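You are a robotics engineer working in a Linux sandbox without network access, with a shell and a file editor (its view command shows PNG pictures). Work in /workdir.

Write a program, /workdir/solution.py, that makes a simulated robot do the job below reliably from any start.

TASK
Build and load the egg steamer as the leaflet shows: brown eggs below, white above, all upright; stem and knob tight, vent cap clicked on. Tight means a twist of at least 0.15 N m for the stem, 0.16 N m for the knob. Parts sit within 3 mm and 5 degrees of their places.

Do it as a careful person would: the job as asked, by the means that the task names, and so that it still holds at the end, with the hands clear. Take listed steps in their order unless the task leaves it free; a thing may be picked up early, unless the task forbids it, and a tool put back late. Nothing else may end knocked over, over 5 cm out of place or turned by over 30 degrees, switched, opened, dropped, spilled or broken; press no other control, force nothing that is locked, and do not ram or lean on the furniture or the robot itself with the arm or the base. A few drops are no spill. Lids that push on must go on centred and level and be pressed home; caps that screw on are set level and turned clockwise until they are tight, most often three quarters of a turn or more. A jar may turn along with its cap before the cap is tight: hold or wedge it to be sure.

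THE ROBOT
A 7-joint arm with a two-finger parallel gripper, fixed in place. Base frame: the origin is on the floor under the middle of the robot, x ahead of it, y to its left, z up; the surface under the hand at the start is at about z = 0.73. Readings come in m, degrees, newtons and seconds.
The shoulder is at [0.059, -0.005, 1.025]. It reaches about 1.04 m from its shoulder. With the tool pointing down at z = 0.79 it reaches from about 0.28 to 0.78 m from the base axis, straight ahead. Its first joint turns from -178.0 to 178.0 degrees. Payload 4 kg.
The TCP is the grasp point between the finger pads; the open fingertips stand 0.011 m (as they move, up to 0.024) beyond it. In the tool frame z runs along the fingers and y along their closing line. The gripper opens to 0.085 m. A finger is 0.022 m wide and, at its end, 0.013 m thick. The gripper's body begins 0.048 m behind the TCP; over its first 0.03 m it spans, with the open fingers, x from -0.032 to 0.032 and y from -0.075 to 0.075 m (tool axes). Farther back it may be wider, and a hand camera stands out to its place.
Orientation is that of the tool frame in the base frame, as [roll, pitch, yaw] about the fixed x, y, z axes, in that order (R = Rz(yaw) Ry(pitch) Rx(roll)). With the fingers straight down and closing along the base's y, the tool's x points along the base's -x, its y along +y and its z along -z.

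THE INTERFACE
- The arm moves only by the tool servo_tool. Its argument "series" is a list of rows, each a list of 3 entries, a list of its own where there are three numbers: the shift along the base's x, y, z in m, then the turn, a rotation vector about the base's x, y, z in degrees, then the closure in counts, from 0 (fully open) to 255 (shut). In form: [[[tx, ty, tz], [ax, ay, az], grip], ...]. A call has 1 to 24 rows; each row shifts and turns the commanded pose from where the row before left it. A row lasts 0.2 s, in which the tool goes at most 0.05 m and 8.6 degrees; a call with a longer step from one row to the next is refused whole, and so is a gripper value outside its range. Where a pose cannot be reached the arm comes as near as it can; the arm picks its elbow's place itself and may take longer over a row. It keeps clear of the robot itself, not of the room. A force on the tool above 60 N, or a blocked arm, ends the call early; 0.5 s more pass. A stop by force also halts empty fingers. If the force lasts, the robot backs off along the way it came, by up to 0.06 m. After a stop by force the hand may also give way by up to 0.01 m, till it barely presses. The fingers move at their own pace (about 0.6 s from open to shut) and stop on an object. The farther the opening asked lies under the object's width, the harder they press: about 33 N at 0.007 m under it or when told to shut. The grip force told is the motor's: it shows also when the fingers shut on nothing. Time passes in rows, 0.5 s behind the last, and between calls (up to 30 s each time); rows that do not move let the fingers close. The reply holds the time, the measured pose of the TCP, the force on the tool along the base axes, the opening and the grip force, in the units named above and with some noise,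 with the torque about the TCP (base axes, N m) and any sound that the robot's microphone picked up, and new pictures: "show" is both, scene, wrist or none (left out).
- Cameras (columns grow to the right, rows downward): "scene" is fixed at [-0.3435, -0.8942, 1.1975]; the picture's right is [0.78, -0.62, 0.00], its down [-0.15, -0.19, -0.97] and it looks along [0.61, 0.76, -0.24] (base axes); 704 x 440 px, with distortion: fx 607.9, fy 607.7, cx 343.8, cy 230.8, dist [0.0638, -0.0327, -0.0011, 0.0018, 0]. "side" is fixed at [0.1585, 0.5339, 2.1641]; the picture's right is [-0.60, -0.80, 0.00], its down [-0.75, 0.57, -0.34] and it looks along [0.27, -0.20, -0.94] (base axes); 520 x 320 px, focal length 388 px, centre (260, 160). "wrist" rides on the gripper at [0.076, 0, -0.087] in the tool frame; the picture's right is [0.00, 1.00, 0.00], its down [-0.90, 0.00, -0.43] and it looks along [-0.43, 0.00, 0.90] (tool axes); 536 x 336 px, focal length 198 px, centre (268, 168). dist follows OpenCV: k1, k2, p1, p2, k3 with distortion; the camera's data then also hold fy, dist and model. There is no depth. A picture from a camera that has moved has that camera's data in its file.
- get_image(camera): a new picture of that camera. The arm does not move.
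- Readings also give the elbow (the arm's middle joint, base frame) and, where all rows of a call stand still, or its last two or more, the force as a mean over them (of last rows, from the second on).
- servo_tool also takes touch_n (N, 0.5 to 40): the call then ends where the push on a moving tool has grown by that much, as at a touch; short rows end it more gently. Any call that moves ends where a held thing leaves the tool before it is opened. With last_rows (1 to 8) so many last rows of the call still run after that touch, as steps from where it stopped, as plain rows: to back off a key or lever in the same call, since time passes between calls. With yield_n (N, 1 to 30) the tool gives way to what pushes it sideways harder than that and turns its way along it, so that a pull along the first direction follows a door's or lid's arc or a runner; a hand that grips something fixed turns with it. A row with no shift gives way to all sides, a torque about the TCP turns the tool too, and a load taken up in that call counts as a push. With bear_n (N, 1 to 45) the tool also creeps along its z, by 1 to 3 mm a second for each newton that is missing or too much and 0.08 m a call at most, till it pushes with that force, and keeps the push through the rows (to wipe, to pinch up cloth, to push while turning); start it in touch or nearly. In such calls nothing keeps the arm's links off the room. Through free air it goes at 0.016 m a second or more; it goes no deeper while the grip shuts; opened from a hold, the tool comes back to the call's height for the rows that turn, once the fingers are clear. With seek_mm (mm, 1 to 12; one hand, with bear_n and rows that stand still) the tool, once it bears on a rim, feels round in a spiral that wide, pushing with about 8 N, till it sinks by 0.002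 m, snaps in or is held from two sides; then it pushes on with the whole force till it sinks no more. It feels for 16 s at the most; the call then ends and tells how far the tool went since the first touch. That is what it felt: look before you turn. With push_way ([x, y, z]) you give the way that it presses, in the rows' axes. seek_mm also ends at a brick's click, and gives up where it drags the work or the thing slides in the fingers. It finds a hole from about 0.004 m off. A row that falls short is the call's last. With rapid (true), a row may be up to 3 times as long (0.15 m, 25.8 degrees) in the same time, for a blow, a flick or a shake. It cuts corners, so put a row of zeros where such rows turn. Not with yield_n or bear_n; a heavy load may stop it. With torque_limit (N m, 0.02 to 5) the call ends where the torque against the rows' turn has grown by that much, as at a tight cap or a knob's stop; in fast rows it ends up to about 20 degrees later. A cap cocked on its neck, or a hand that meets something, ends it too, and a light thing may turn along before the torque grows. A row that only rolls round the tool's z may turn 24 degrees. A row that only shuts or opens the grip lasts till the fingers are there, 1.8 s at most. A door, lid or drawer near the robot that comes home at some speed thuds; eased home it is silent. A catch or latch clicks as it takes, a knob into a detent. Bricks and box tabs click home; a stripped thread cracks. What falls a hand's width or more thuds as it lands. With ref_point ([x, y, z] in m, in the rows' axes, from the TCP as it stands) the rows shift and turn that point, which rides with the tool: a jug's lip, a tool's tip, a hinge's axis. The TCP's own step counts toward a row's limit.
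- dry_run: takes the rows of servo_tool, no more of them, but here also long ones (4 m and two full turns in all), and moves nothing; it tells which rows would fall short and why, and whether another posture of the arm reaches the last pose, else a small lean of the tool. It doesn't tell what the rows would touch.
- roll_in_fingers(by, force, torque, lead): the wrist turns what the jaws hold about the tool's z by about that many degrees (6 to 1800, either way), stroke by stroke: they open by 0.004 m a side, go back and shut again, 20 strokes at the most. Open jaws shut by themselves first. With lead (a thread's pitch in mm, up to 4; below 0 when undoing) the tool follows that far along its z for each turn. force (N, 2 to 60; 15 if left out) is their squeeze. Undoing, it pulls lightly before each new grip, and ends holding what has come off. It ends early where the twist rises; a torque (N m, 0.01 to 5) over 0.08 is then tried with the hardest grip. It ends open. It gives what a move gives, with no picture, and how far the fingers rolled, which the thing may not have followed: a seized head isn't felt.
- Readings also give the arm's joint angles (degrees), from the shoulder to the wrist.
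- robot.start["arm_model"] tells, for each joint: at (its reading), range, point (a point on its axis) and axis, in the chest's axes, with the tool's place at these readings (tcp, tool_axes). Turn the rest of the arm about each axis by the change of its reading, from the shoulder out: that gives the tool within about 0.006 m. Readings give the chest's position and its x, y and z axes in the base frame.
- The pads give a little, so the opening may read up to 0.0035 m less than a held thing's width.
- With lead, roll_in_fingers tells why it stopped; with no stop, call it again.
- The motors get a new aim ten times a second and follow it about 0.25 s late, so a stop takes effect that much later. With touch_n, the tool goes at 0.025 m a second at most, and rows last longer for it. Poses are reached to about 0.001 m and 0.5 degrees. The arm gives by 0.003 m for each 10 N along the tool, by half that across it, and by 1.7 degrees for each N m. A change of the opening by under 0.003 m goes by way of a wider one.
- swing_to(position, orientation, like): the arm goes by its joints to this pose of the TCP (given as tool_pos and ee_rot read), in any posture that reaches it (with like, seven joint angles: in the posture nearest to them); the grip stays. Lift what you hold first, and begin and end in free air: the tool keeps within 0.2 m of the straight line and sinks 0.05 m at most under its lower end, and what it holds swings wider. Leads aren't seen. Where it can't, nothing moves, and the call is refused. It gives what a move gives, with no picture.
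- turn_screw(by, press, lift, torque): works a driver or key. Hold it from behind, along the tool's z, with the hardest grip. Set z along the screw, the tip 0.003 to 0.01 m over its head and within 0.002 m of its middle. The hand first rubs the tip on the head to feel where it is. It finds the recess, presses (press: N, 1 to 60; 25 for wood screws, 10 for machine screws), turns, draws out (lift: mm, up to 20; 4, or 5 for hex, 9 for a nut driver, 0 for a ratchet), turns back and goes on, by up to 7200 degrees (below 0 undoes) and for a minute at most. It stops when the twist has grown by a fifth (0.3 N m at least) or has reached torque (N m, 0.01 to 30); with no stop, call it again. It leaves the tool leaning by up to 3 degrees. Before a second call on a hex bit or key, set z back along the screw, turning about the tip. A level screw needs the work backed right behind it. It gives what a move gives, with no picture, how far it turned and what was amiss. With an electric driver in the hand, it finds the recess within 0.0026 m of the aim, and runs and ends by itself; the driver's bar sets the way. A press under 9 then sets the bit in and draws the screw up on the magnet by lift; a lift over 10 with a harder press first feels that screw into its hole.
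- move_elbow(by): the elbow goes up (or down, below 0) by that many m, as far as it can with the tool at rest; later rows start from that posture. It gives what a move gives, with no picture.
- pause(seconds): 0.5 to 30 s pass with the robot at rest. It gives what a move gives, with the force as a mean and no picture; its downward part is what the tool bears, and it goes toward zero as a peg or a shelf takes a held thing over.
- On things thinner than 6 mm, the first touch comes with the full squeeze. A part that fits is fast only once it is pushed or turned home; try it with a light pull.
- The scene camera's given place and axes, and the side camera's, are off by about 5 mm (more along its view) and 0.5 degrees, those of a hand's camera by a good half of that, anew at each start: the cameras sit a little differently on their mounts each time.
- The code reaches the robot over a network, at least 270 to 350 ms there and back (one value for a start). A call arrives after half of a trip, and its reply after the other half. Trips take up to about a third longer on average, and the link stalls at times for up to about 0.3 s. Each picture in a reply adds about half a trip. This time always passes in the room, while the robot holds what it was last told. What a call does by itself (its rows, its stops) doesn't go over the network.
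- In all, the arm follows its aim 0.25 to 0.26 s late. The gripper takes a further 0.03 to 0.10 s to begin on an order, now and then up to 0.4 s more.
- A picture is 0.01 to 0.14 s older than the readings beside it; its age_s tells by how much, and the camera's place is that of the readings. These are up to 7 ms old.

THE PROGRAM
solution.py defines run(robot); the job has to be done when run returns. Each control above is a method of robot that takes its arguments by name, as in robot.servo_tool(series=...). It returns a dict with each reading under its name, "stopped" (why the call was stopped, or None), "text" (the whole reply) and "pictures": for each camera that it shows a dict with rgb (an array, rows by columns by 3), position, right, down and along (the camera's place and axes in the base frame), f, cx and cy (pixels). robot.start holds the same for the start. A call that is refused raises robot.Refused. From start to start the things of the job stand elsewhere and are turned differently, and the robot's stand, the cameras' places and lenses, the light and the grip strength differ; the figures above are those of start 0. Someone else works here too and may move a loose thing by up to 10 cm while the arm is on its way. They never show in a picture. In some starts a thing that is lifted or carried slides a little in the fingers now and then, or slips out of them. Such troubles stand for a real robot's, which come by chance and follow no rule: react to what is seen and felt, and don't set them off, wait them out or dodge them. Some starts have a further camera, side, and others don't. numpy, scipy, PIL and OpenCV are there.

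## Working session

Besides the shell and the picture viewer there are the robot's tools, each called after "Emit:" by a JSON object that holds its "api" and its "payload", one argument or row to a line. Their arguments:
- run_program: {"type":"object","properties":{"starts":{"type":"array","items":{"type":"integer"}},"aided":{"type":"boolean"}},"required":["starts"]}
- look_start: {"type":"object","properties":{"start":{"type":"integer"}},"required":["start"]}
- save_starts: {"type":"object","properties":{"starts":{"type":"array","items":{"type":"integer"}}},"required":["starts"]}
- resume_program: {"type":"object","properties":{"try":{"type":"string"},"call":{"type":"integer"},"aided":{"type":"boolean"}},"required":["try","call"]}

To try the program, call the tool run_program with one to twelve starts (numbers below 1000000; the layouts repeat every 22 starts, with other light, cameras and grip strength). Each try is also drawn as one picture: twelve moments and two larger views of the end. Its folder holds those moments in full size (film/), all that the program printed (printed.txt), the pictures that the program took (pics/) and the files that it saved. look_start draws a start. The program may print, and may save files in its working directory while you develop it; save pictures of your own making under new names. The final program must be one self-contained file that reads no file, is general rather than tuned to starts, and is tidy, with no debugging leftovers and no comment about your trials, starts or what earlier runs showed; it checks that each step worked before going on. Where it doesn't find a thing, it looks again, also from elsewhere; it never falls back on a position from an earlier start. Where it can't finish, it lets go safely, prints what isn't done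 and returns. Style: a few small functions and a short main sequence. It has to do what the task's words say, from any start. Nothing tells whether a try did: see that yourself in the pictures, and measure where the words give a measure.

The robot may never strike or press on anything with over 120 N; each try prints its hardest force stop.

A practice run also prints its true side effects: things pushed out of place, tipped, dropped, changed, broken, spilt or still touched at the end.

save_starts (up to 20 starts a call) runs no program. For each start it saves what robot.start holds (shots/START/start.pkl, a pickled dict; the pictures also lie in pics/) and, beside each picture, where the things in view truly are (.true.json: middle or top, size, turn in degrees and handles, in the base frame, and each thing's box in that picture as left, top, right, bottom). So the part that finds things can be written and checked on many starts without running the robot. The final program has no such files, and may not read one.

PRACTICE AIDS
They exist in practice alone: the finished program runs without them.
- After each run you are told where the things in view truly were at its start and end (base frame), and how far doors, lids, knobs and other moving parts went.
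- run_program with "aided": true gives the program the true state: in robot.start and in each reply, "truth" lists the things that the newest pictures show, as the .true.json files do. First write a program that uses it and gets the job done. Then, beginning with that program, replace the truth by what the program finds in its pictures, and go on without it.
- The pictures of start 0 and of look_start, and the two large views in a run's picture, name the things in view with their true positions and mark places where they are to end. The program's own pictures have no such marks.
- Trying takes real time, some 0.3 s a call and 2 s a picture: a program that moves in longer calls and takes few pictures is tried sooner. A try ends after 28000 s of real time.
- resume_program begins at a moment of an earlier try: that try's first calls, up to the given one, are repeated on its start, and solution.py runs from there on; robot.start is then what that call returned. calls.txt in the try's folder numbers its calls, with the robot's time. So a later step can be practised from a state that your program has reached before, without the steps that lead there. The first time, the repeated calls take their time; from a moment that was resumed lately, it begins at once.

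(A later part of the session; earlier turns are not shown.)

Emit:
{"api": "run_program", "payload": {
  "starts": [159,0,2,10,14,17,20,21],
  "aided": true
}}

```text
start 159: the program ran to its end; ended at 1110 s after 571 calls; force stops 0; side effects: es egg3 on the floor; picture: runs/043_start159/film.png
truly, at the start (base frame, m): steamer pan middle [0.431, 0.089, 0.757], turned -91.0 degrees; egg rack middle [0.622, 0.424, 0.741], turned 68.0 degrees; egg rack middle [0.652, 0.203, 0.741], turned -91.0 degrees; large egg middle [0.386, 0.456, 0.765], turned -87.0 degrees; large egg middle [0.39, 0.393, 0.765], turned -87.0 degrees; large egg middle [0.393, 0.33, 0.765], turned -87.0 degrees; large egg middle [0.31, 0.302, 0.758], turned -137.0 degrees; large egg middle [0.45, 0.459, 0.765], turned -87.0 degrees; large egg middle [0.453, 0.396, 0.765], turned -87.0 degrees; large egg middle [0.449, 0.53, 0.758], turned -2.0 degrees; large egg middle [0.46, 0.27, 0.765], turned -87.0 degrees; steamer dome middle [0.583, -0.168, 0.81], turned 90.0 degrees; stem middle [0.367, -0.258, 0.769], turned 80.0 degrees; knob middle [0.372, -0.14, 0.74], turned -3.0 degrees; vent cap middle [0.504, -0.296, 0.737], turned 31.0 degrees; egg holder middle [0.423, 0.363, 0.74], turned -87.0 degrees
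truly, at the end (base frame, m): steamer pan middle [0.43, 0.082, 0.757], turned -92.0 degrees; egg rack middle [0.622, 0.424, 0.741], turned 68.0 degrees; egg rack middle [0.429, 0.082, 0.761], turned -92.0 degrees; large egg middle [0.466, 0.043, 0.768], turned -124.0 degrees; large egg middle [0.393, 0.121, 0.768], turned -21.0 degrees; large egg middle [0.469, 0.118, 0.768], turned -103.0 degrees; large egg middle [0.449, 0.458, 0.765], turned -86.0 degrees; large egg middle [0.453, 0.395, 0.765], turned -86.0 degrees; large egg middle [0.449, 0.53, 0.758], turned -2.0 degrees; large egg middle [0.46, 0.269, 0.765], turned -86.0 degrees; steamer dome middle [0.583, -0.168, 0.81], turned 90.0 degrees; stem middle [0.43, 0.082, 0.811], turned 68.0 degrees; knob middle [0.372, -0.14, 0.74], turned -3.0 degrees; vent cap middle [0.504, -0.296, 0.737], turned 31.0 degrees; red checked towel middle [0.411, -0.424, 0.75]; blue dishcloth middle [0.536, -0.419, 0.753]
517 Setback: DROP at r 0.123
553 Setback: the brown egg is not to be seen
665 Setback: the arm was stopped (stopped in row 3: the held thing left the tool; the commande
720 Setback: DROP at r 0.066
761 Setback: the brown egg is not where it was
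894 Setback: DROP at r 0.104
957 Setback: the rack is not where it was
1070 LOST brown egg
1070 Setback: not found: brown egg
step, *a)
  File "solution.py", line 1274, in attempt
    return step(cell, *details)
  File "solution.py", line 1213, in load_eggs
    attempt(cell, seat_egg, kind)
    ~~~~~~~^^^^^^^^^^^^^^^^^^^^^^
  File "solution.py", line 1367, in attempt
    return _attempt(cell, step, *a)
  File "solution.py", line 1274, in attempt
    return step(cell, *details)
  File "solution.py", line 1331, in g
    try: r = f(*a, **k)
             ~^^^^^^^^^
  File "solution.py", line 1182, in seat_egg
    egg = cell.fetch(kind)
  File "solution.py", line 921, in fetch
    thing = min(self.loose(kind), key=lambda thing: np.hypot(*thing.pos[:2]) - (thing.tilt() > 15))
ValueError: min() iterable argument is empty

wall 1186

start 0: the program ran to its end; ended at 1196 s after 615 calls; force stops 0; side effects: none; picture: runs/043_start0/film.png
truly, at the start (base frame, m): steamer pan middle [0.513, 0.086, 0.757], turned -91.0 degrees; egg rack middle [0.704, 0.484, 0.741], turned 83.0 degrees; egg rack middle [0.723, 0.237, 0.741], turned -92.0 degrees; large egg middle [0.471, 0.464, 0.765], turned -90.0 degrees; large egg middle [0.471, 0.401, 0.765], turned -90.0 degrees; large egg middle [0.471, 0.338, 0.765], turned -90.0 degrees; large egg middle [0.471, 0.275, 0.765], turned -90.0 degrees; large egg middle [0.493, 0.522, 0.758], turned -179.0 degrees; large egg middle [0.535, 0.401, 0.765], turned -90.0 degrees; large egg middle [0.409, 0.496, 0.758], turned 82.0 degrees; large egg middle [0.535, 0.275, 0.765], turned -90.0 degrees; steamer dome middle [0.693, -0.197, 0.81], turned -113.0 degrees; stem middle [0.446, -0.108, 0.769], turned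 -54.0 degrees; knob middle [0.652, 0.037, 0.74], turned -69.0 degrees; vent cap middle [0.527, -0.177, 0.737], turned 175.0 degrees; egg holder middle [0.503, 0.37, 0.74], turned -90.0 degrees
truly, at the end (base frame, m): steamer pan middle [0.513, 0.087, 0.757], turned -91.0 degrees; egg rack middle [0.704, 0.484, 0.741], turned 83.0 degrees; egg rack middle [0.514, 0.087, 0.761], turned 179.0 degrees; large egg middle [0.553, 0.125, 0.768], turned -146.0 degrees; large egg middle [0.943, 0.357, 0.751], turned -145.0 degrees; large egg middle [0.475, 0.05, 0.768], turned 97.0 degrees; large egg middle [0.476, 0.127, 0.768], turned 113.0 degrees; large egg middle [0.493, 0.522, 0.758], turned -179.0 degrees; large egg middle [0.536, 0.402, 0.765], turned -90.0 degrees; large egg middle [0.409, 0.496, 0.758], turned 82.0 degrees; large egg middle [0.538, 0.276, 0.765], turned -90.0 degrees; steamer dome middle [0.693, -0.197, 0.81], turned -113.0 degrees; stem middle [0.513, 0.087, 0.811], turned -67.0 degrees; knob middle [0.652, 0.037, 0.74], turned -69.0 degrees; vent cap middle [0.527, -0.177, 0.737], turned 175.0 degrees; leaflet middle [0.938, 0.036, 0.863], turned -88.0 degrees
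512 Setback: DROP at r 0.064
631 Setback: DROP at r 0.114
916 Setback: DROP at r 0.082
954 Setback: the brown egg is not to be seen
1071 Setback: there is no room to take the brown egg
1095 Setback: there is no room to take the brown egg
1120 Setback: there is no room to take the brown egg
1145 Setback: there is no room to take the brown egg
1169 Setback: there is no room to take the brown egg
1192 Setback: there is no room to take the brown egg
1192 Not done: brown eggs
wall 1253

start 2: the program ran to its end; ended at 1240 s after 611 calls; force stops 0; side effects: none; picture: runs/043_start2/film.png
truly, at the start (base frame, m): steamer pan middle [0.538, 0.08, 0.757], turned -90.0 degrees; egg rack middle [0.8, 0.421, 0.741], turned -9.0 degrees; egg rack middle [0.713, 0.215, 0.741], turned -90.0 degrees; large egg middle [0.392, 0.437, 0.758], turned 167.0 degrees; large egg middle [0.481, 0.382, 0.765], turned -85.0 degrees; large egg middle [0.411, 0.247, 0.758], turned -96.0 degrees; large egg middle [0.493, 0.257, 0.765], turned -85.0 degrees; large egg middle [0.541, 0.527, 0.758], turned -120.0 degrees; large egg middle [0.545, 0.388, 0.765], turned -85.0 degrees; large egg middle [0.551, 0.325, 0.765], turned -85.0 degrees; large egg middle [0.557, 0.263, 0.765], turned -85.0 degrees; steamer dome middle [0.621, -0.185, 0.81], turned -123.0 degrees; stem middle [0.441, -0.23, 0.769], turned 34.0 degrees; knob middle [0.404, 0.004, 0.74], turned -89.0 degrees; vent cap middle [0.44, -0.124, 0.737], turned 11.0 degrees; egg holder middle [0.516, 0.354, 0.74], turned -85.0 degrees
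truly, at the end (base frame, m): steamer pan middle [0.538, 0.082, 0.757], turned -90.0 degrees; egg rack middle [0.8, 0.421, 0.741], turned -9.0 degrees; egg rack middle [0.537, 0.082, 0.761], turned -1.0 degrees; large egg middle [0.5, 0.047, 0.768], turned 141.0 degrees; large egg middle [0.481, 0.383, 0.765], turned -85.0 degrees; large egg middle [0.499, 0.121, 0.768], turned -5.0 degrees; large egg middle [0.575, 0.044, 0.767], turned -102.0 degrees; large egg middle [0.541, 0.527, 0.758], turned -120.0 degrees; large egg middle [0.545, 0.39, 0.765], turned -85.0 degrees; large egg middle [0.551, 0.327, 0.765], turned -85.0 degrees; large egg middle [0.557, 0.264, 0.765], turned -85.0 degrees; steamer dome middle [0.621, -0.185, 0.81], turned -123.0 degrees; stem middle [0.538, 0.082, 0.811], turned 8.0 degrees; knob middle [0.404, 0.004, 0.74], turned -89.0 degrees; vent cap middle [0.44, -0.124, 0.737], turned 11.0 degrees; egg holder middle [0.516, 0.355, 0.74], turned -85.0 degrees
515 Setback: DROP at r 0.119
774 Setback: DROP at r 0.142
894 Setback: DROP at r 0.095
1050 Setback: the brown egg did not come to rest in its hole
1084 Setback: the brown egg did not come to rest in its hole
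1118 Setback: the brown egg did not come to rest in its hole
1152 Setback: the brown egg did not come to rest in its hole
1186 Setback: the brown egg did not come to rest in its hole
1219 Setback: the brown egg did not come to rest in its hole
1219 Not done: brown eggs
wall 1380

start 10: the program ran to its end; ended at 1394 s after 727 calls; force stops 0; side effects: none; picture: runs/043_start10/film.png
truly, at the start (base frame, m): steamer pan middle [0.438, 0.08, 0.757], turned -90.0 degrees; egg rack middle [0.556, 0.401, 0.741], turned -89.0 degrees; egg rack middle [0.613, 0.215, 0.741], turned -90.0 degrees; large egg middle [0.351, 0.443, 0.765], turned -91.0 degrees; large egg middle [0.35, 0.38, 0.765], turned -91.0 degrees; large egg middle [0.35, 0.317, 0.765], turned -91.0 degrees; large egg middle [0.338, 0.534, 0.758], turned 39.0 degrees; large egg middle [0.57, 0.539, 0.758], turned -28.0 degrees; large egg middle [0.414, 0.379, 0.765], turned -91.0 degrees; large egg middle [0.413, 0.538, 0.758], turned 146.0 degrees; large egg middle [0.413, 0.253, 0.765], turned -91.0 degrees; steamer dome middle [0.571, -0.166, 0.81], turned 82.0 degrees; stem middle [0.396, -0.223, 0.769], turned -34.0 degrees; knob middle [0.4, -0.282, 0.74], turned 16.0 degrees; vent cap middle [0.319, -0.116, 0.737], turned 32.0 degrees; egg holder middle [0.382, 0.348, 0.74], turned -91.0 degrees
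truly, at the end (base frame, m): steamer pan middle [0.438, 0.081, 0.757], turned -90.0 degrees; egg rack middle [0.556, 0.401, 0.741], turned -89.0 degrees; egg rack middle [0.439, 0.081, 0.761], turned -91.0 degrees; large egg middle [0.402, 0.12, 0.768], turned -91.0 degrees; large egg middle [0.478, 0.118, 0.768], turned -90.0 degrees; large egg middle [0.4, 0.043, 0.768], turned 93.0 degrees; large egg middle [0.477, 0.042, 0.768], turned -166.0 degrees; large egg middle [0.57, 0.539, 0.758], turned -28.0 degrees; large egg middle [0.412, 0.38, 0.765], turned -91.0 degrees; large egg middle [0.413, 0.538, 0.758], turned 146.0 degrees; large egg middle [0.41, 0.254, 0.765], turned -91.0 degrees; steamer dome middle [0.571, -0.166, 0.81], turned 82.0 degrees; stem middle [0.438, 0.081, 0.811], turned -30.0 degrees; knob middle [0.4, -0.282, 0.74], turned 16.0 degrees; vent cap middle [0.319, -0.116, 0.737], turned 32.0 degrees; leaflet middle [0.815, 0.025, 0.863], turned -89.0 degrees
512 Setback: DROP at r 0.112
546 Setback: the brown egg is not to be seen
648 Setback: DROP at r 0.066
852 Setback: DROP at r 0.076
1159 Setback: DROP at r 0.100
1197 Setback: the brown egg is not to be seen
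wall 1459

start 14: the program ran to its end; ended at 1395 s after 700 calls; force stops 0; side effects: none; picture: runs/043_start14/film.png
truly, at the start (base frame, m): steamer pan middle [0.294, -0.311, 0.757], turned -139.0 degrees; egg rack middle [0.766, -0.275, 0.741], turned 69.0 degrees; egg rack middle [0.515, -0.352, 0.741], turned -135.0 degrees; large egg middle [0.601, -0.136, 0.758], turned 30.0 degrees; large egg middle [0.542, 0.069, 0.758], turned -102.0 degrees; large egg middle [0.422, -0.092, 0.765], turned -132.0 degrees; large egg middle [0.401, -0.469, 0.758], turned 7.0 degrees; large egg middle [0.554, -0.042, 0.765], turned -132.0 degrees; large egg middle [0.511, -0.088, 0.765], turned -132.0 degrees; large egg middle [0.662, -0.045, 0.758], turned 143.0 degrees; large egg middle [0.469, -0.135, 0.765], turned 37.0 degrees; steamer dome middle [0.236, -0.627, 0.81], turned -148.0 degrees; stem middle [-0.01, -0.557, 0.769], turned -115.0 degrees; knob middle [0.108, -0.48, 0.74], turned -70.0 degrees; vent cap middle [-0.008, -0.488, 0.737], turned -93.0 degrees; egg holder middle [0.466, -0.09, 0.74], turned -132.0 degrees
truly, at the end (base frame, m): steamer pan middle [0.295, -0.311, 0.757], turned -139.0 degrees; egg rack middle [0.766, -0.275, 0.741], turned 69.0 degrees; egg rack middle [0.295, -0.311, 0.761], turned -139.0 degrees; large egg middle [0.349, -0.314, 0.768], turned 48.0 degrees; large egg middle [0.292, -0.364, 0.767], turned -106.0 degrees; large egg middle [0.299, -0.257, 0.768], turned 102.0 degrees; large egg middle [0.241, -0.307, 0.767], turned -15.0 degrees; large egg middle [0.553, -0.042, 0.765], turned -132.0 degrees; large egg middle [0.511, -0.088, 0.765], turned -132.0 degrees; large egg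 middle [0.662, -0.045, 0.758], turned 143.0 degrees; large egg middle [0.469, -0.135, 0.765], turned 37.0 degrees; steamer dome middle [0.236, -0.627, 0.81], turned -148.0 degrees; stem middle [0.295, -0.311, 0.811], turned -129.0 degrees; knob middle [0.108, -0.48, 0.74], turned -70.0 degrees; vent cap middle [-0.008, -0.488, 0.737], turned -93.0 degrees; leaflet middle [0.52, -0.697, 0.863], turned -135.0 degrees
524 Setback: DROP at r 0.075
561 Setback: the brown egg is not to be seen
676 Setback: DROP at r 0.095
895 Setback: DROP at r 0.072
933 Setback: the brown egg is not to be seen
1159 Setback: DROP at r 0.091
wall 1454

start 17: the program ran to its end; ended at 1400 s after 716 calls; force stops 0; side effects: none; picture: runs/043_start17/film.png
truly, at the start (base frame, m): steamer pan middle [0.463, 0.079, 0.757], turned -92.0 degrees; egg rack middle [0.692, 0.434, 0.741], turned 80.0 degrees; egg rack middle [0.693, 0.216, 0.741], turned -84.0 degrees; large egg middle [0.424, 0.454, 0.765], turned -88.0 degrees; large egg middle [0.426, 0.391, 0.765], turned -88.0 degrees; large egg middle [0.428, 0.328, 0.765], turned -88.0 degrees; large egg middle [0.415, 0.532, 0.758], turned 93.0 degrees; large egg middle [0.488, 0.456, 0.765], turned -88.0 degrees; large egg middle [0.363, 0.316, 0.758], turned 92.0 degrees; large egg middle [0.492, 0.33, 0.765], turned -88.0 degrees; large egg middle [0.493, 0.267, 0.765], turned -88.0 degrees; steamer dome middle [0.574, -0.188, 0.81], turned 86.0 degrees; stem middle [0.609, -0.05, 0.769], turned -157.0 degrees; knob middle [0.384, -0.086, 0.74], turned 65.0 degrees; vent cap middle [0.407, -0.282, 0.737], turned 54.0 degrees; egg holder middle [0.459, 0.361, 0.74], turned -88.0 degrees
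truly, at the end (base frame, m): steamer pan middle [0.46, 0.069, 0.757], turned -92.0 degrees; egg rack middle [0.692, 0.434, 0.741], turned 80.0 degrees; egg rack middle [0.46, 0.069, 0.761], turned 178.0 degrees; large egg middle [0.5, 0.105, 0.768], turned -87.0 degrees; large egg middle [0.421, 0.031, 0.768], turned -50.0 degrees; large egg middle [0.497, 0.029, 0.768], turned -56.0 degrees; large egg middle [0.424, 0.108, 0.768], turned 163.0 degrees; large egg middle [0.489, 0.458, 0.765], turned -88.0 degrees; large egg middle [0.363, 0.316, 0.758], turned 92.0 degrees; large egg middle [0.492, 0.332, 0.765], turned -88.0 degrees; large egg middle [0.494, 0.269, 0.765], turned -89.0 degrees; steamer dome middle [0.574, -0.188, 0.81], turned 86.0 degrees; stem middle [0.46, 0.069, 0.811], turned 135.0 degrees; knob middle [0.384, -0.086, 0.74], turned 65.0 degrees; vent cap middle [0.407, -0.282, 0.737], turned 54.0 degrees; leaflet middle [0.905, 0.041, 0.863], turned -90.0 degrees
369 Setback: the stem did not come to rest in its place
636 Setback: DROP at r 0.134
752 Setback: DROP at r 0.075
787 Setback: the brown egg is not to be seen
901 Setback: DROP at r 0.128
1169 Setback: DROP at r 0.143
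wall 1511

start 20: the program ran to its end; ended at 1353 s after 694 calls; force stops 0; side effects: none; picture: runs/043_start20/film.png
truly, at the start (base frame, m): steamer pan middle [0.488, 0.13, 0.757], turned -90.0 degrees; egg rack middle [0.677, 0.447, 0.741], turned -90.0 degrees; egg rack middle [0.663, 0.265, 0.741], turned -90.0 degrees; large egg middle [0.404, 0.566, 0.758], turned -94.0 degrees; large egg middle [0.544, 0.509, 0.758], turned 176.0 degrees; large egg middle [0.406, 0.368, 0.765], turned -90.0 degrees; large egg middle [0.406, 0.305, 0.765], turned -90.0 degrees; large egg middle [0.47, 0.493, 0.765], turned -90.0 degrees; large egg middle [0.474, 0.572, 0.758], turned -5.0 degrees; large egg middle [0.659, 0.582, 0.758], turned 137.0 degrees; large egg middle [0.642, 0.106, 0.758], turned 85.0 degrees; steamer dome middle [0.624, -0.137, 0.81], turned 57.0 degrees; stem middle [0.361, -0.02, 0.769], turned -84.0 degrees; knob middle [0.431, -0.053, 0.74], turned -138.0 degrees; vent cap middle [0.391, -0.143, 0.737], turned 171.0 degrees; egg holder middle [0.438, 0.399, 0.74], turned -90.0 degrees
truly, at the end (base frame, m): steamer pan middle [0.488, 0.132, 0.757], turned -90.0 degrees; egg rack middle [0.677, 0.447, 0.741], turned -90.0 degrees; egg rack middle [0.488, 0.133, 0.761], turned 180.0 degrees; large egg middle [0.45, 0.171, 0.767], turned 146.0 degrees; large egg middle [0.45, 0.095, 0.768], turned -55.0 degrees; large egg middle [0.526, 0.171, 0.768], turned 4.0 degrees; large egg middle [0.526, 0.094, 0.767], turned -78.0 degrees; large egg middle [0.47, 0.493, 0.765], turned -91.0 degrees; large egg middle [0.474, 0.572, 0.758], turned -5.0 degrees; large egg middle [0.659, 0.582, 0.758], turned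 137.0 degrees; large egg middle [0.642, 0.106, 0.758], turned 85.0 degrees; steamer dome middle [0.624, -0.137, 0.81], turned 57.0 degrees; stem middle [0.488, 0.132, 0.811], turned -94.0 degrees; knob middle [0.431, -0.053, 0.74], turned -138.0 degrees; vent cap middle [0.391, -0.143, 0.737], turned 171.0 degrees; leaflet middle [0.901, 0.092, 0.863], turned -91.0 degrees
530 Setback: DROP at r 0.129
654 Setback: DROP at r 0.073
691 Setback: the brown egg is not to be seen
817 Setback: DROP at r 0.152
1123 Setback: DROP at r 0.130
wall 1416

start 21: the program ran to its end; ended at 1618 s after 823 calls; force stops 0; side effects: none; picture: runs/043_start21/film.png
truly, at the start (base frame, m): steamer pan middle [0.518, 0.092, 0.757], turned -84.0 degrees; egg rack middle [0.759, 0.429, 0.741], turned 98.0 degrees; egg rack middle [0.727, 0.208, 0.741], turned -97.0 degrees; large egg middle [0.498, 0.532, 0.758], turned -4.0 degrees; large egg middle [0.609, 0.554, 0.758], turned 153.0 degrees; large egg middle [0.621, 0.366, 0.758], turned 24.0 degrees; large egg middle [0.471, 0.275, 0.765], turned -90.0 degrees; large egg middle [0.423, 0.527, 0.758], turned 64.0 degrees; large egg middle [0.396, 0.458, 0.758], turned -1.0 degrees; large egg middle [0.412, 0.348, 0.758], turned 7.0 degrees; large egg middle [0.609, 0.455, 0.758], turned 1.0 degrees; steamer dome middle [0.611, -0.228, 0.81], turned -91.0 degrees; stem middle [0.449, -0.188, 0.769], turned 177.0 degrees; knob middle [0.597, -0.1, 0.74], turned -15.0 degrees; vent cap middle [0.67, 0.07, 0.737], turned -47.0 degrees; egg holder middle [0.503, 0.37, 0.74], turned -90.0 degrees
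truly, at the end (base frame, m): steamer pan middle [0.518, 0.092, 0.757], turned -84.0 degrees; egg rack middle [0.759, 0.429, 0.741], turned 98.0 degrees; egg rack middle [0.519, 0.091, 0.761], turned -174.0 degrees; large egg middle [0.484, 0.049, 0.767], turned -73.0 degrees; large egg middle [0.553, 0.133, 0.768], turned 168.0 degrees; large egg middle [0.56, 0.057, 0.768], turned -143.0 degrees; large egg middle [0.477, 0.126, 0.768], turned 142.0 degrees; large egg middle [0.423, 0.527, 0.758], turned 64.0 degrees; large egg middle [0.396, 0.458, 0.758], turned -1.0 degrees; large egg middle [0.412, 0.348, 0.758], turned 7.0 degrees; large egg middle [0.609, 0.455, 0.758], turned 1.0 degrees; steamer dome middle [0.611, -0.228, 0.81], turned -91.0 degrees; stem middle [0.518, 0.092, 0.811], turned -143.0 degrees; knob middle [0.597, -0.1, 0.74], turned -15.0 degrees; vent cap middle [0.67, 0.07, 0.737], turned -47.0 degrees; leaflet middle [0.946, 0.1, 0.863], turned -93.0 degrees
521 Setback: DROP at r 0.100
789 Setback: DROP at r 0.111
1079 Setback: DROP at r 0.105
1373 Setback: DROP at r 0.098
wall 1675
```

```bash
cd /workdir; cat tr.sh; for f in runs/043_*/trace.txt; do echo "== $f"; grep -e '!!' -e 'lay_open' -e 'breadth 0.04[4-9]' -e 'breadth 0.05' -e 'clearing' $f | cut -c1-110; done
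```

```text
# tr.sh RUN T0 T1 [all]
if [ -z "$4" ]; then F="^ *[0-9.]+ +(#[0-9]+ (st [0-9]+ +\[|swing)|pic|> )"; else F="^XXX"; fi
sed 's/ q \[[^]]*\]//' runs/$1/trace.txt | awk -v a=$2 -v b=$3 '$1>=a && $1<=b' | grep -vE "$F" | grep -v "fit check_hold" | cut -c1-175
== runs/043_start0/trace.txt
 511.8 !! Setback: DROP at r 0.064
 631.1 !! Setback: DROP at r 0.114
 660.3   grasp heading 84 tilt 30 breadth 0.0456
 660.3 > lay_open brown egg
 685.2   clearing [ 0.4753 -0.1113  0.7296]
 697.1   grasp heading 83 tilt 30 breadth 0.0456
 916.0 !! Setback: DROP at r 0.082
 953.7 !! Setback: the brown egg is not to be seen
1071.2 !! Setback: there is no room to take the brown egg
1094.9 !! Setback: there is no room to take the brown egg
1119.6 !! Setback: there is no room to take the brown egg
1145.1 !! Setback: there is no room to take the brown egg
1169.2 !! Setback: there is no room to take the brown egg
1192.4 !! Setback: there is no room to take the brown egg
1192.4 !! Not done: brown eggs
== runs/043_start10/trace.txt
 511.9 !! Setback: DROP at r 0.112
 546.4 !! Setback: the brown egg is not to be seen
 648.5 !! Setback: DROP at r 0.066
 852.3 !! Setback: DROP at r 0.076
1159.4 !! Setback: DROP at r 0.100
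1196.7 !! Setback: the brown egg is not to be seen
== runs/043_start14/trace.txt
 524.4 !! Setback: DROP at r 0.075
 560.6 !! Setback: the brown egg is not to be seen
 676.0 !! Setback: DROP at r 0.095
 894.8 !! Setback: DROP at r 0.072
 932.6 !! Setback: the brown egg is not to be seen
1159.1 !! Setback: DROP at r 0.091
== runs/043_start159/trace.txt
 516.6 !! Setback: DROP at r 0.123
 553.0 !! Setback: the brown egg is not to be seen
 664.6 !! Setback: the arm was stopped (stopped in row 3: the held thing left the tool; the commanded pose is 
 720.0 !! Setback: DROP at r 0.066
 760.6 !! Setback: the brown egg is not where it was
 893.8 !! Setback: DROP at r 0.104
 957.4 !! Setback: the rack is not where it was
1069.6 !! LOST brown egg
1069.6 !! Setback: not found: brown egg
== runs/043_start17/trace.txt
 369.1 !! Setback: the stem did not come to rest in its place
 635.9 !! Setback: DROP at r 0.134
 751.8 !! Setback: DROP at r 0.075
 787.1 !! Setback: the brown egg is not to be seen
 900.9 !! Setback: DROP at r 0.128
 930.9   grasp heading 66 tilt 10 breadth 0.0446
 930.9 > lay_open brown egg
 955.5   clearing [0.6329 0.0907 0.7299]
 969.9   grasp heading 65 tilt 10 breadth 0.0446
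1169.4 !! Setback: DROP at r 0.143
== runs/043_start2/trace.txt
 515.0 !! Setback: DROP at r 0.119
 773.9 !! Setback: DROP at r 0.142
 894.1 !! Setback: DROP at r 0.095
1050.0 !! Setback: the brown egg did not come to rest in its hole
1083.8 !! Setback: the brown egg did not come to rest in its hole
1117.9 !! Setback: the brown egg did not come to rest in its hole
1151.9 !! Setback: the brown egg did not come to rest in its hole
1185.5 !! Setback: the brown egg did not come to rest in its hole
1219.4 !! Setback: the brown egg did not come to rest in its hole
1219.4 !! Not done: brown eggs
== runs/043_start20/trace.txt
 530.2 !! Setback: DROP at r 0.129
 654.2 !! Setback: DROP at r 0.073
 691.1 !! Setback: the brown egg is not to be seen
 816.8 !! Setback: DROP at r 0.152
1122.6 !! Setback: DROP at r 0.130
== runs/043_start21/trace.txt
 521.2 !! Setback: DROP at r 0.100
 789.4 !! Setback: DROP at r 0.111
 821.2   grasp heading 22 tilt 10 breadth 0.0506
 821.2 > lay_open brown egg
 849.7   clearing [ 0.6392 -0.0304  0.7292]
 860.8   grasp heading 23 tilt 10 breadth 0.0506
1079.2 !! Setback: DROP at r 0.105
1372.8 !! Setback: DROP at r 0.098
```

```bash
cd /workdir && awk '$1>=894 && $1<=1090' runs/043_start2/trace.txt | grep -v -e ' pic ' -e '     #' | cut -c1-200
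```

```text
 894.1 !! Setback: DROP at r 0.095
 894.1 > recover
 896.7 > locate brown egg
 904.6   fit update 2v 1t q 0.10 brown egg [0.5707 0.1704 0.7017] tilt 1.8@-123 yaw -1.8 TRUE [0.538, 0.219, 0.773] yaw -163.0 tilt 63
 904.6   search brown egg []
 915.3   fit update 4v 1t q 0.05 brown egg [0.5687 0.1716 0.7023] tilt 4.2@-179 yaw -2.8 TRUE [0.538, 0.219, 0.773] yaw -163.0 tilt 63
 915.3   search brown egg ['brown egg [0.5384 0.2186 0.7734] tilt 110.7@90 yaw -1.5']
 915.3 > seat_egg brown egg
 915.3 > locate rack
 926.6   fit update 2v 5t q 0.60 rack [0.5372 0.0835 0.7499] tilt 0.0@0 yaw 89.0 TRUE [0.537, 0.082, 0.761] yaw -1.0 tilt 0
 926.6 > locate brown egg
 936.2   fit update 2v 1t q 0.72 brown egg [0.5385 0.2186 0.7745] tilt 113.5@91 yaw 1.6 TRUE [0.538, 0.219, 0.773] yaw -163.0 tilt 63
 936.2   grasp heading 67 tilt 30 breadth 0.0426
 936.2 > reach brown egg
 946.0   fit confirm 1v 1t q 0.58 brown egg [0.5381 0.2198 0.7746] tilt 113.5@91 yaw 1.5 TRUE [0.538, 0.219, 0.773] yaw -163.0 tilt 63
 946.0   fit confirm 3v 1t q 0.64 brown egg [0.5383 0.2187 0.7742] tilt 113.6@92 yaw 1.9 TRUE [0.538, 0.219, 0.773] yaw -163.0 tilt 63
 959.7   place heading 69 tilt 27 0.5 seat [0.4984 0.046  0.7667]
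 971.0   held check_hold brown egg [0.4988 0.046  0.8277] tilt 56.4@75 yaw -15.1
 971.0   fit check_hold 1v 1t q 0.63 brown egg [0.4992 0.0474 0.8271] tilt 52.2@75 yaw -15.3 TRUE [0.499, 0.047, 0.827] yaw 147.0 tilt 120
 971.0   fit check_hold 1v 1t q 0.67 brown egg [0.4992 0.0477 0.8289] tilt 49.4@75 yaw -15.1 TRUE [0.499, 0.047, 0.827] yaw 147.0 tilt 120
 971.0   fit check_hold 1v 1t q 0.68 brown egg [0.4992 0.0478 0.8286] tilt 49.7@75 yaw -15.2 TRUE [0.499, 0.047, 0.827] yaw 147.0 tilt 120
 971.0   fit check_hold 1v 1t q 0.61 brown egg [0.4991 0.0474 0.8268] tilt 52.8@75 yaw -15.3 TRUE [0.499, 0.047, 0.827] yaw 147.0 tilt 120
 971.0   fit check_hold 1v 1t q 0.70 brown egg [0.4992 0.0479 0.83  ] tilt 47.4@75 yaw -15.2 TRUE [0.499, 0.047, 0.827] yaw 147.0 tilt 120
 971.0   fit check_hold 1v 1t q 0.64 brown egg [0.4992 0.0474 0.8274] tilt 51.7@75 yaw -15.2 TRUE [0.499, 0.047, 0.827] yaw 147.0 tilt 120
 971.0   fit confirm 1v 5t q 0.56 rack [0.5375 0.0834 0.7497] tilt 0.0@0 yaw 88.8 TRUE [0.537, 0.082, 0.761] yaw -1.0 tilt 0
 971.0   fit confirm 3v 5t q 0.58 rack [0.5373 0.0834 0.7498] tilt 0.0@0 yaw 88.9 TRUE [0.537, 0.082, 0.761] yaw -1.0 tilt 0
 971.0   fit confirm 3v 1t q 0.65 rack [0.5374 0.0834 0.75  ] tilt 0.0@0 yaw 89.1 TRUE [0.537, 0.082, 0.761] yaw -1.0 tilt 0
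 981.4   held release brown egg [0.4998 0.0489 0.7687] tilt 53.9@75 yaw -15.3
 984.3 > seat_egg brown egg
 984.3 > locate rack
 996.6   fit update 2v 5t q 0.62 rack [0.5375 0.0836 0.7502] tilt 0.0@0 yaw 89.2 TRUE [0.537, 0.082, 0.761] yaw -1.0 tilt 0
 996.6 > locate brown egg
1005.0   fit update 2v 1t q 0.59 brown egg [0.4997 0.0482 0.766 ] tilt 67.4@77 yaw -12.3 TRUE [0.5, 0.048, 0.769] yaw 148.0 tilt 118
1005.0 > locate dome
1012.9   fit update 2v 1t q 0.83 dome [ 0.6216 -0.1843  0.7294] tilt 0.0@0 yaw 13.6 TRUE [0.621, -0.185, 0.81] yaw -123.0 tilt 0
1012.9   grasp heading -109 tilt 0 breadth 0.0426
1012.9 > reach brown egg
1021.9   fit confirm 1v 1t q 0.52 brown egg [0.4995 0.0483 0.7671] tilt 67.4@77 yaw -12.1 TRUE [0.5, 0.048, 0.769] yaw 148.0 tilt 118
1021.9   fit confirm 3v 1t q 0.55 brown egg [0.4996 0.0483 0.7664] tilt 67.4@79 yaw -10.7 TRUE [0.5, 0.048, 0.769] yaw 148.0 tilt 118
1039.0   place heading -114 tilt 40 0.6 seat [0.4988 0.0459 0.767 ]
1043.4   held check_hold brown egg [0.499  0.0459 0.8264] tilt 27.0@74 yaw -15.2
1043.4   fit check_hold 1v 1t q 0.71 brown egg [0.4962 0.0352 0.827 ] tilt 28.6@73 yaw -15.1 TRUE [0.498, 0.045, 0.828] yaw 132.0 tilt 158
1043.4   fit confirm 1v 5t q 0.50 rack [0.5372 0.0823 0.7501] tilt 0.0@0 yaw 89.1 TRUE [0.537, 0.082, 0.761] yaw -1.0 tilt 0
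1043.4   fit confirm 3v 5t q 0.50 rack [0.5376 0.0834 0.7497] tilt 0.0@0 yaw 89.2 TRUE [0.537, 0.082, 0.761] yaw -1.0 tilt 0
1043.4   fit confirm 3v 1t q 0.55 rack [0.5375 0.0832 0.7494] tilt 0.0@0 yaw 89.5 TRUE [0.537, 0.082, 0.761] yaw -1.0 tilt 0
1050.0   held check_hold brown egg [0.4995 0.0464 0.7745] tilt 27.3@74 yaw -14.6
1050.0 !! Setback: the brown egg did not come to rest in its hole
1050.0 > recover
1052.1 > seat_egg brown egg
1052.1 > locate rack
1067.0   fit update 2v 5t q 0.61 rack [0.5372 0.0832 0.75  ] tilt 0.0@0 yaw 89.5 TRUE [0.537, 0.082, 0.761] yaw -1.0 tilt 0
1067.0   place heading -115 tilt 41 0.6 seat [0.4986 0.0454 0.7668]
1077.5   held check_hold brown egg [0.4982 0.0458 0.8267] tilt 26.7@74 yaw -15.2
1077.5   fit check_hold 1v 1t q 0.75 brown egg [0.4978 0.0449 0.8266] tilt 28.3@74 yaw -15.1 TRUE [0.5, 0.056, 0.828] yaw 131.0 tilt 158
1077.5   fit check_hold 1v 1t q 0.65 brown egg [0.4988 0.0481 0.8266] tilt 26.9@74 yaw -15.2 TRUE [0.5, 0.056, 0.828] yaw 131.0 tilt 158
1077.5   fit check_hold 1v 1t q 0.75 brown egg [0.4966 0.0412 0.8265] tilt 28.8@74 yaw -15.1 TRUE [0.5, 0.056, 0.828] yaw 131.0 tilt 158
1077.5   fit check_hold 1v 1t q 0.72 brown egg [0.4963 0.0402 0.826 ] tilt 25.5@74 yaw -15.1 TRUE [0.5, 0.056, 0.828] yaw 131.0 tilt 158
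1077.5   fit check_hold 1v 1t q 0.72 brown egg [0.4953 0.037  0.8261] tilt 27.2@74 yaw -15.2 TRUE [0.5, 0.056, 0.828] yaw 131.0 tilt 158
1077.5   fit check_hold 1v 1t q 0.65 brown egg [0.4995 0.0499 0.8271] tilt 29.4@74 yaw -15.1 TRUE [0.5, 0.056, 0.828] yaw 131.0 tilt 158
1077.5   fit confirm 1v 5t q 0.47 rack [0.5373 0.0827 0.75  ] tilt 0.0@0 yaw 89.3 TRUE [0.537, 0.082, 0.761] yaw -1.0 tilt 0
1077.5   fit confirm 3v 5t q 0.56 rack [0.5372 0.083  0.7498] tilt 0.0@0 yaw 89.4 TRUE [0.537, 0.082, 0.761] yaw -1.0 tilt 0
1077.5   fit confirm 3v 1t q 0.63 rack [0.5372 0.083  0.7498] tilt 0.0@0 yaw 89.4 TRUE [0.537, 0.082, 0.761] yaw -1.0 tilt 0
1083.8   held check_hold brown egg [0.4987 0.0471 0.7758] tilt 27.0@74 yaw -15.1
1083.8 !! Setback: the brown egg did not come to rest in its hole
1083.8 > recover
1086.1 > seat_egg brown egg
1086.1 > locate rack
```

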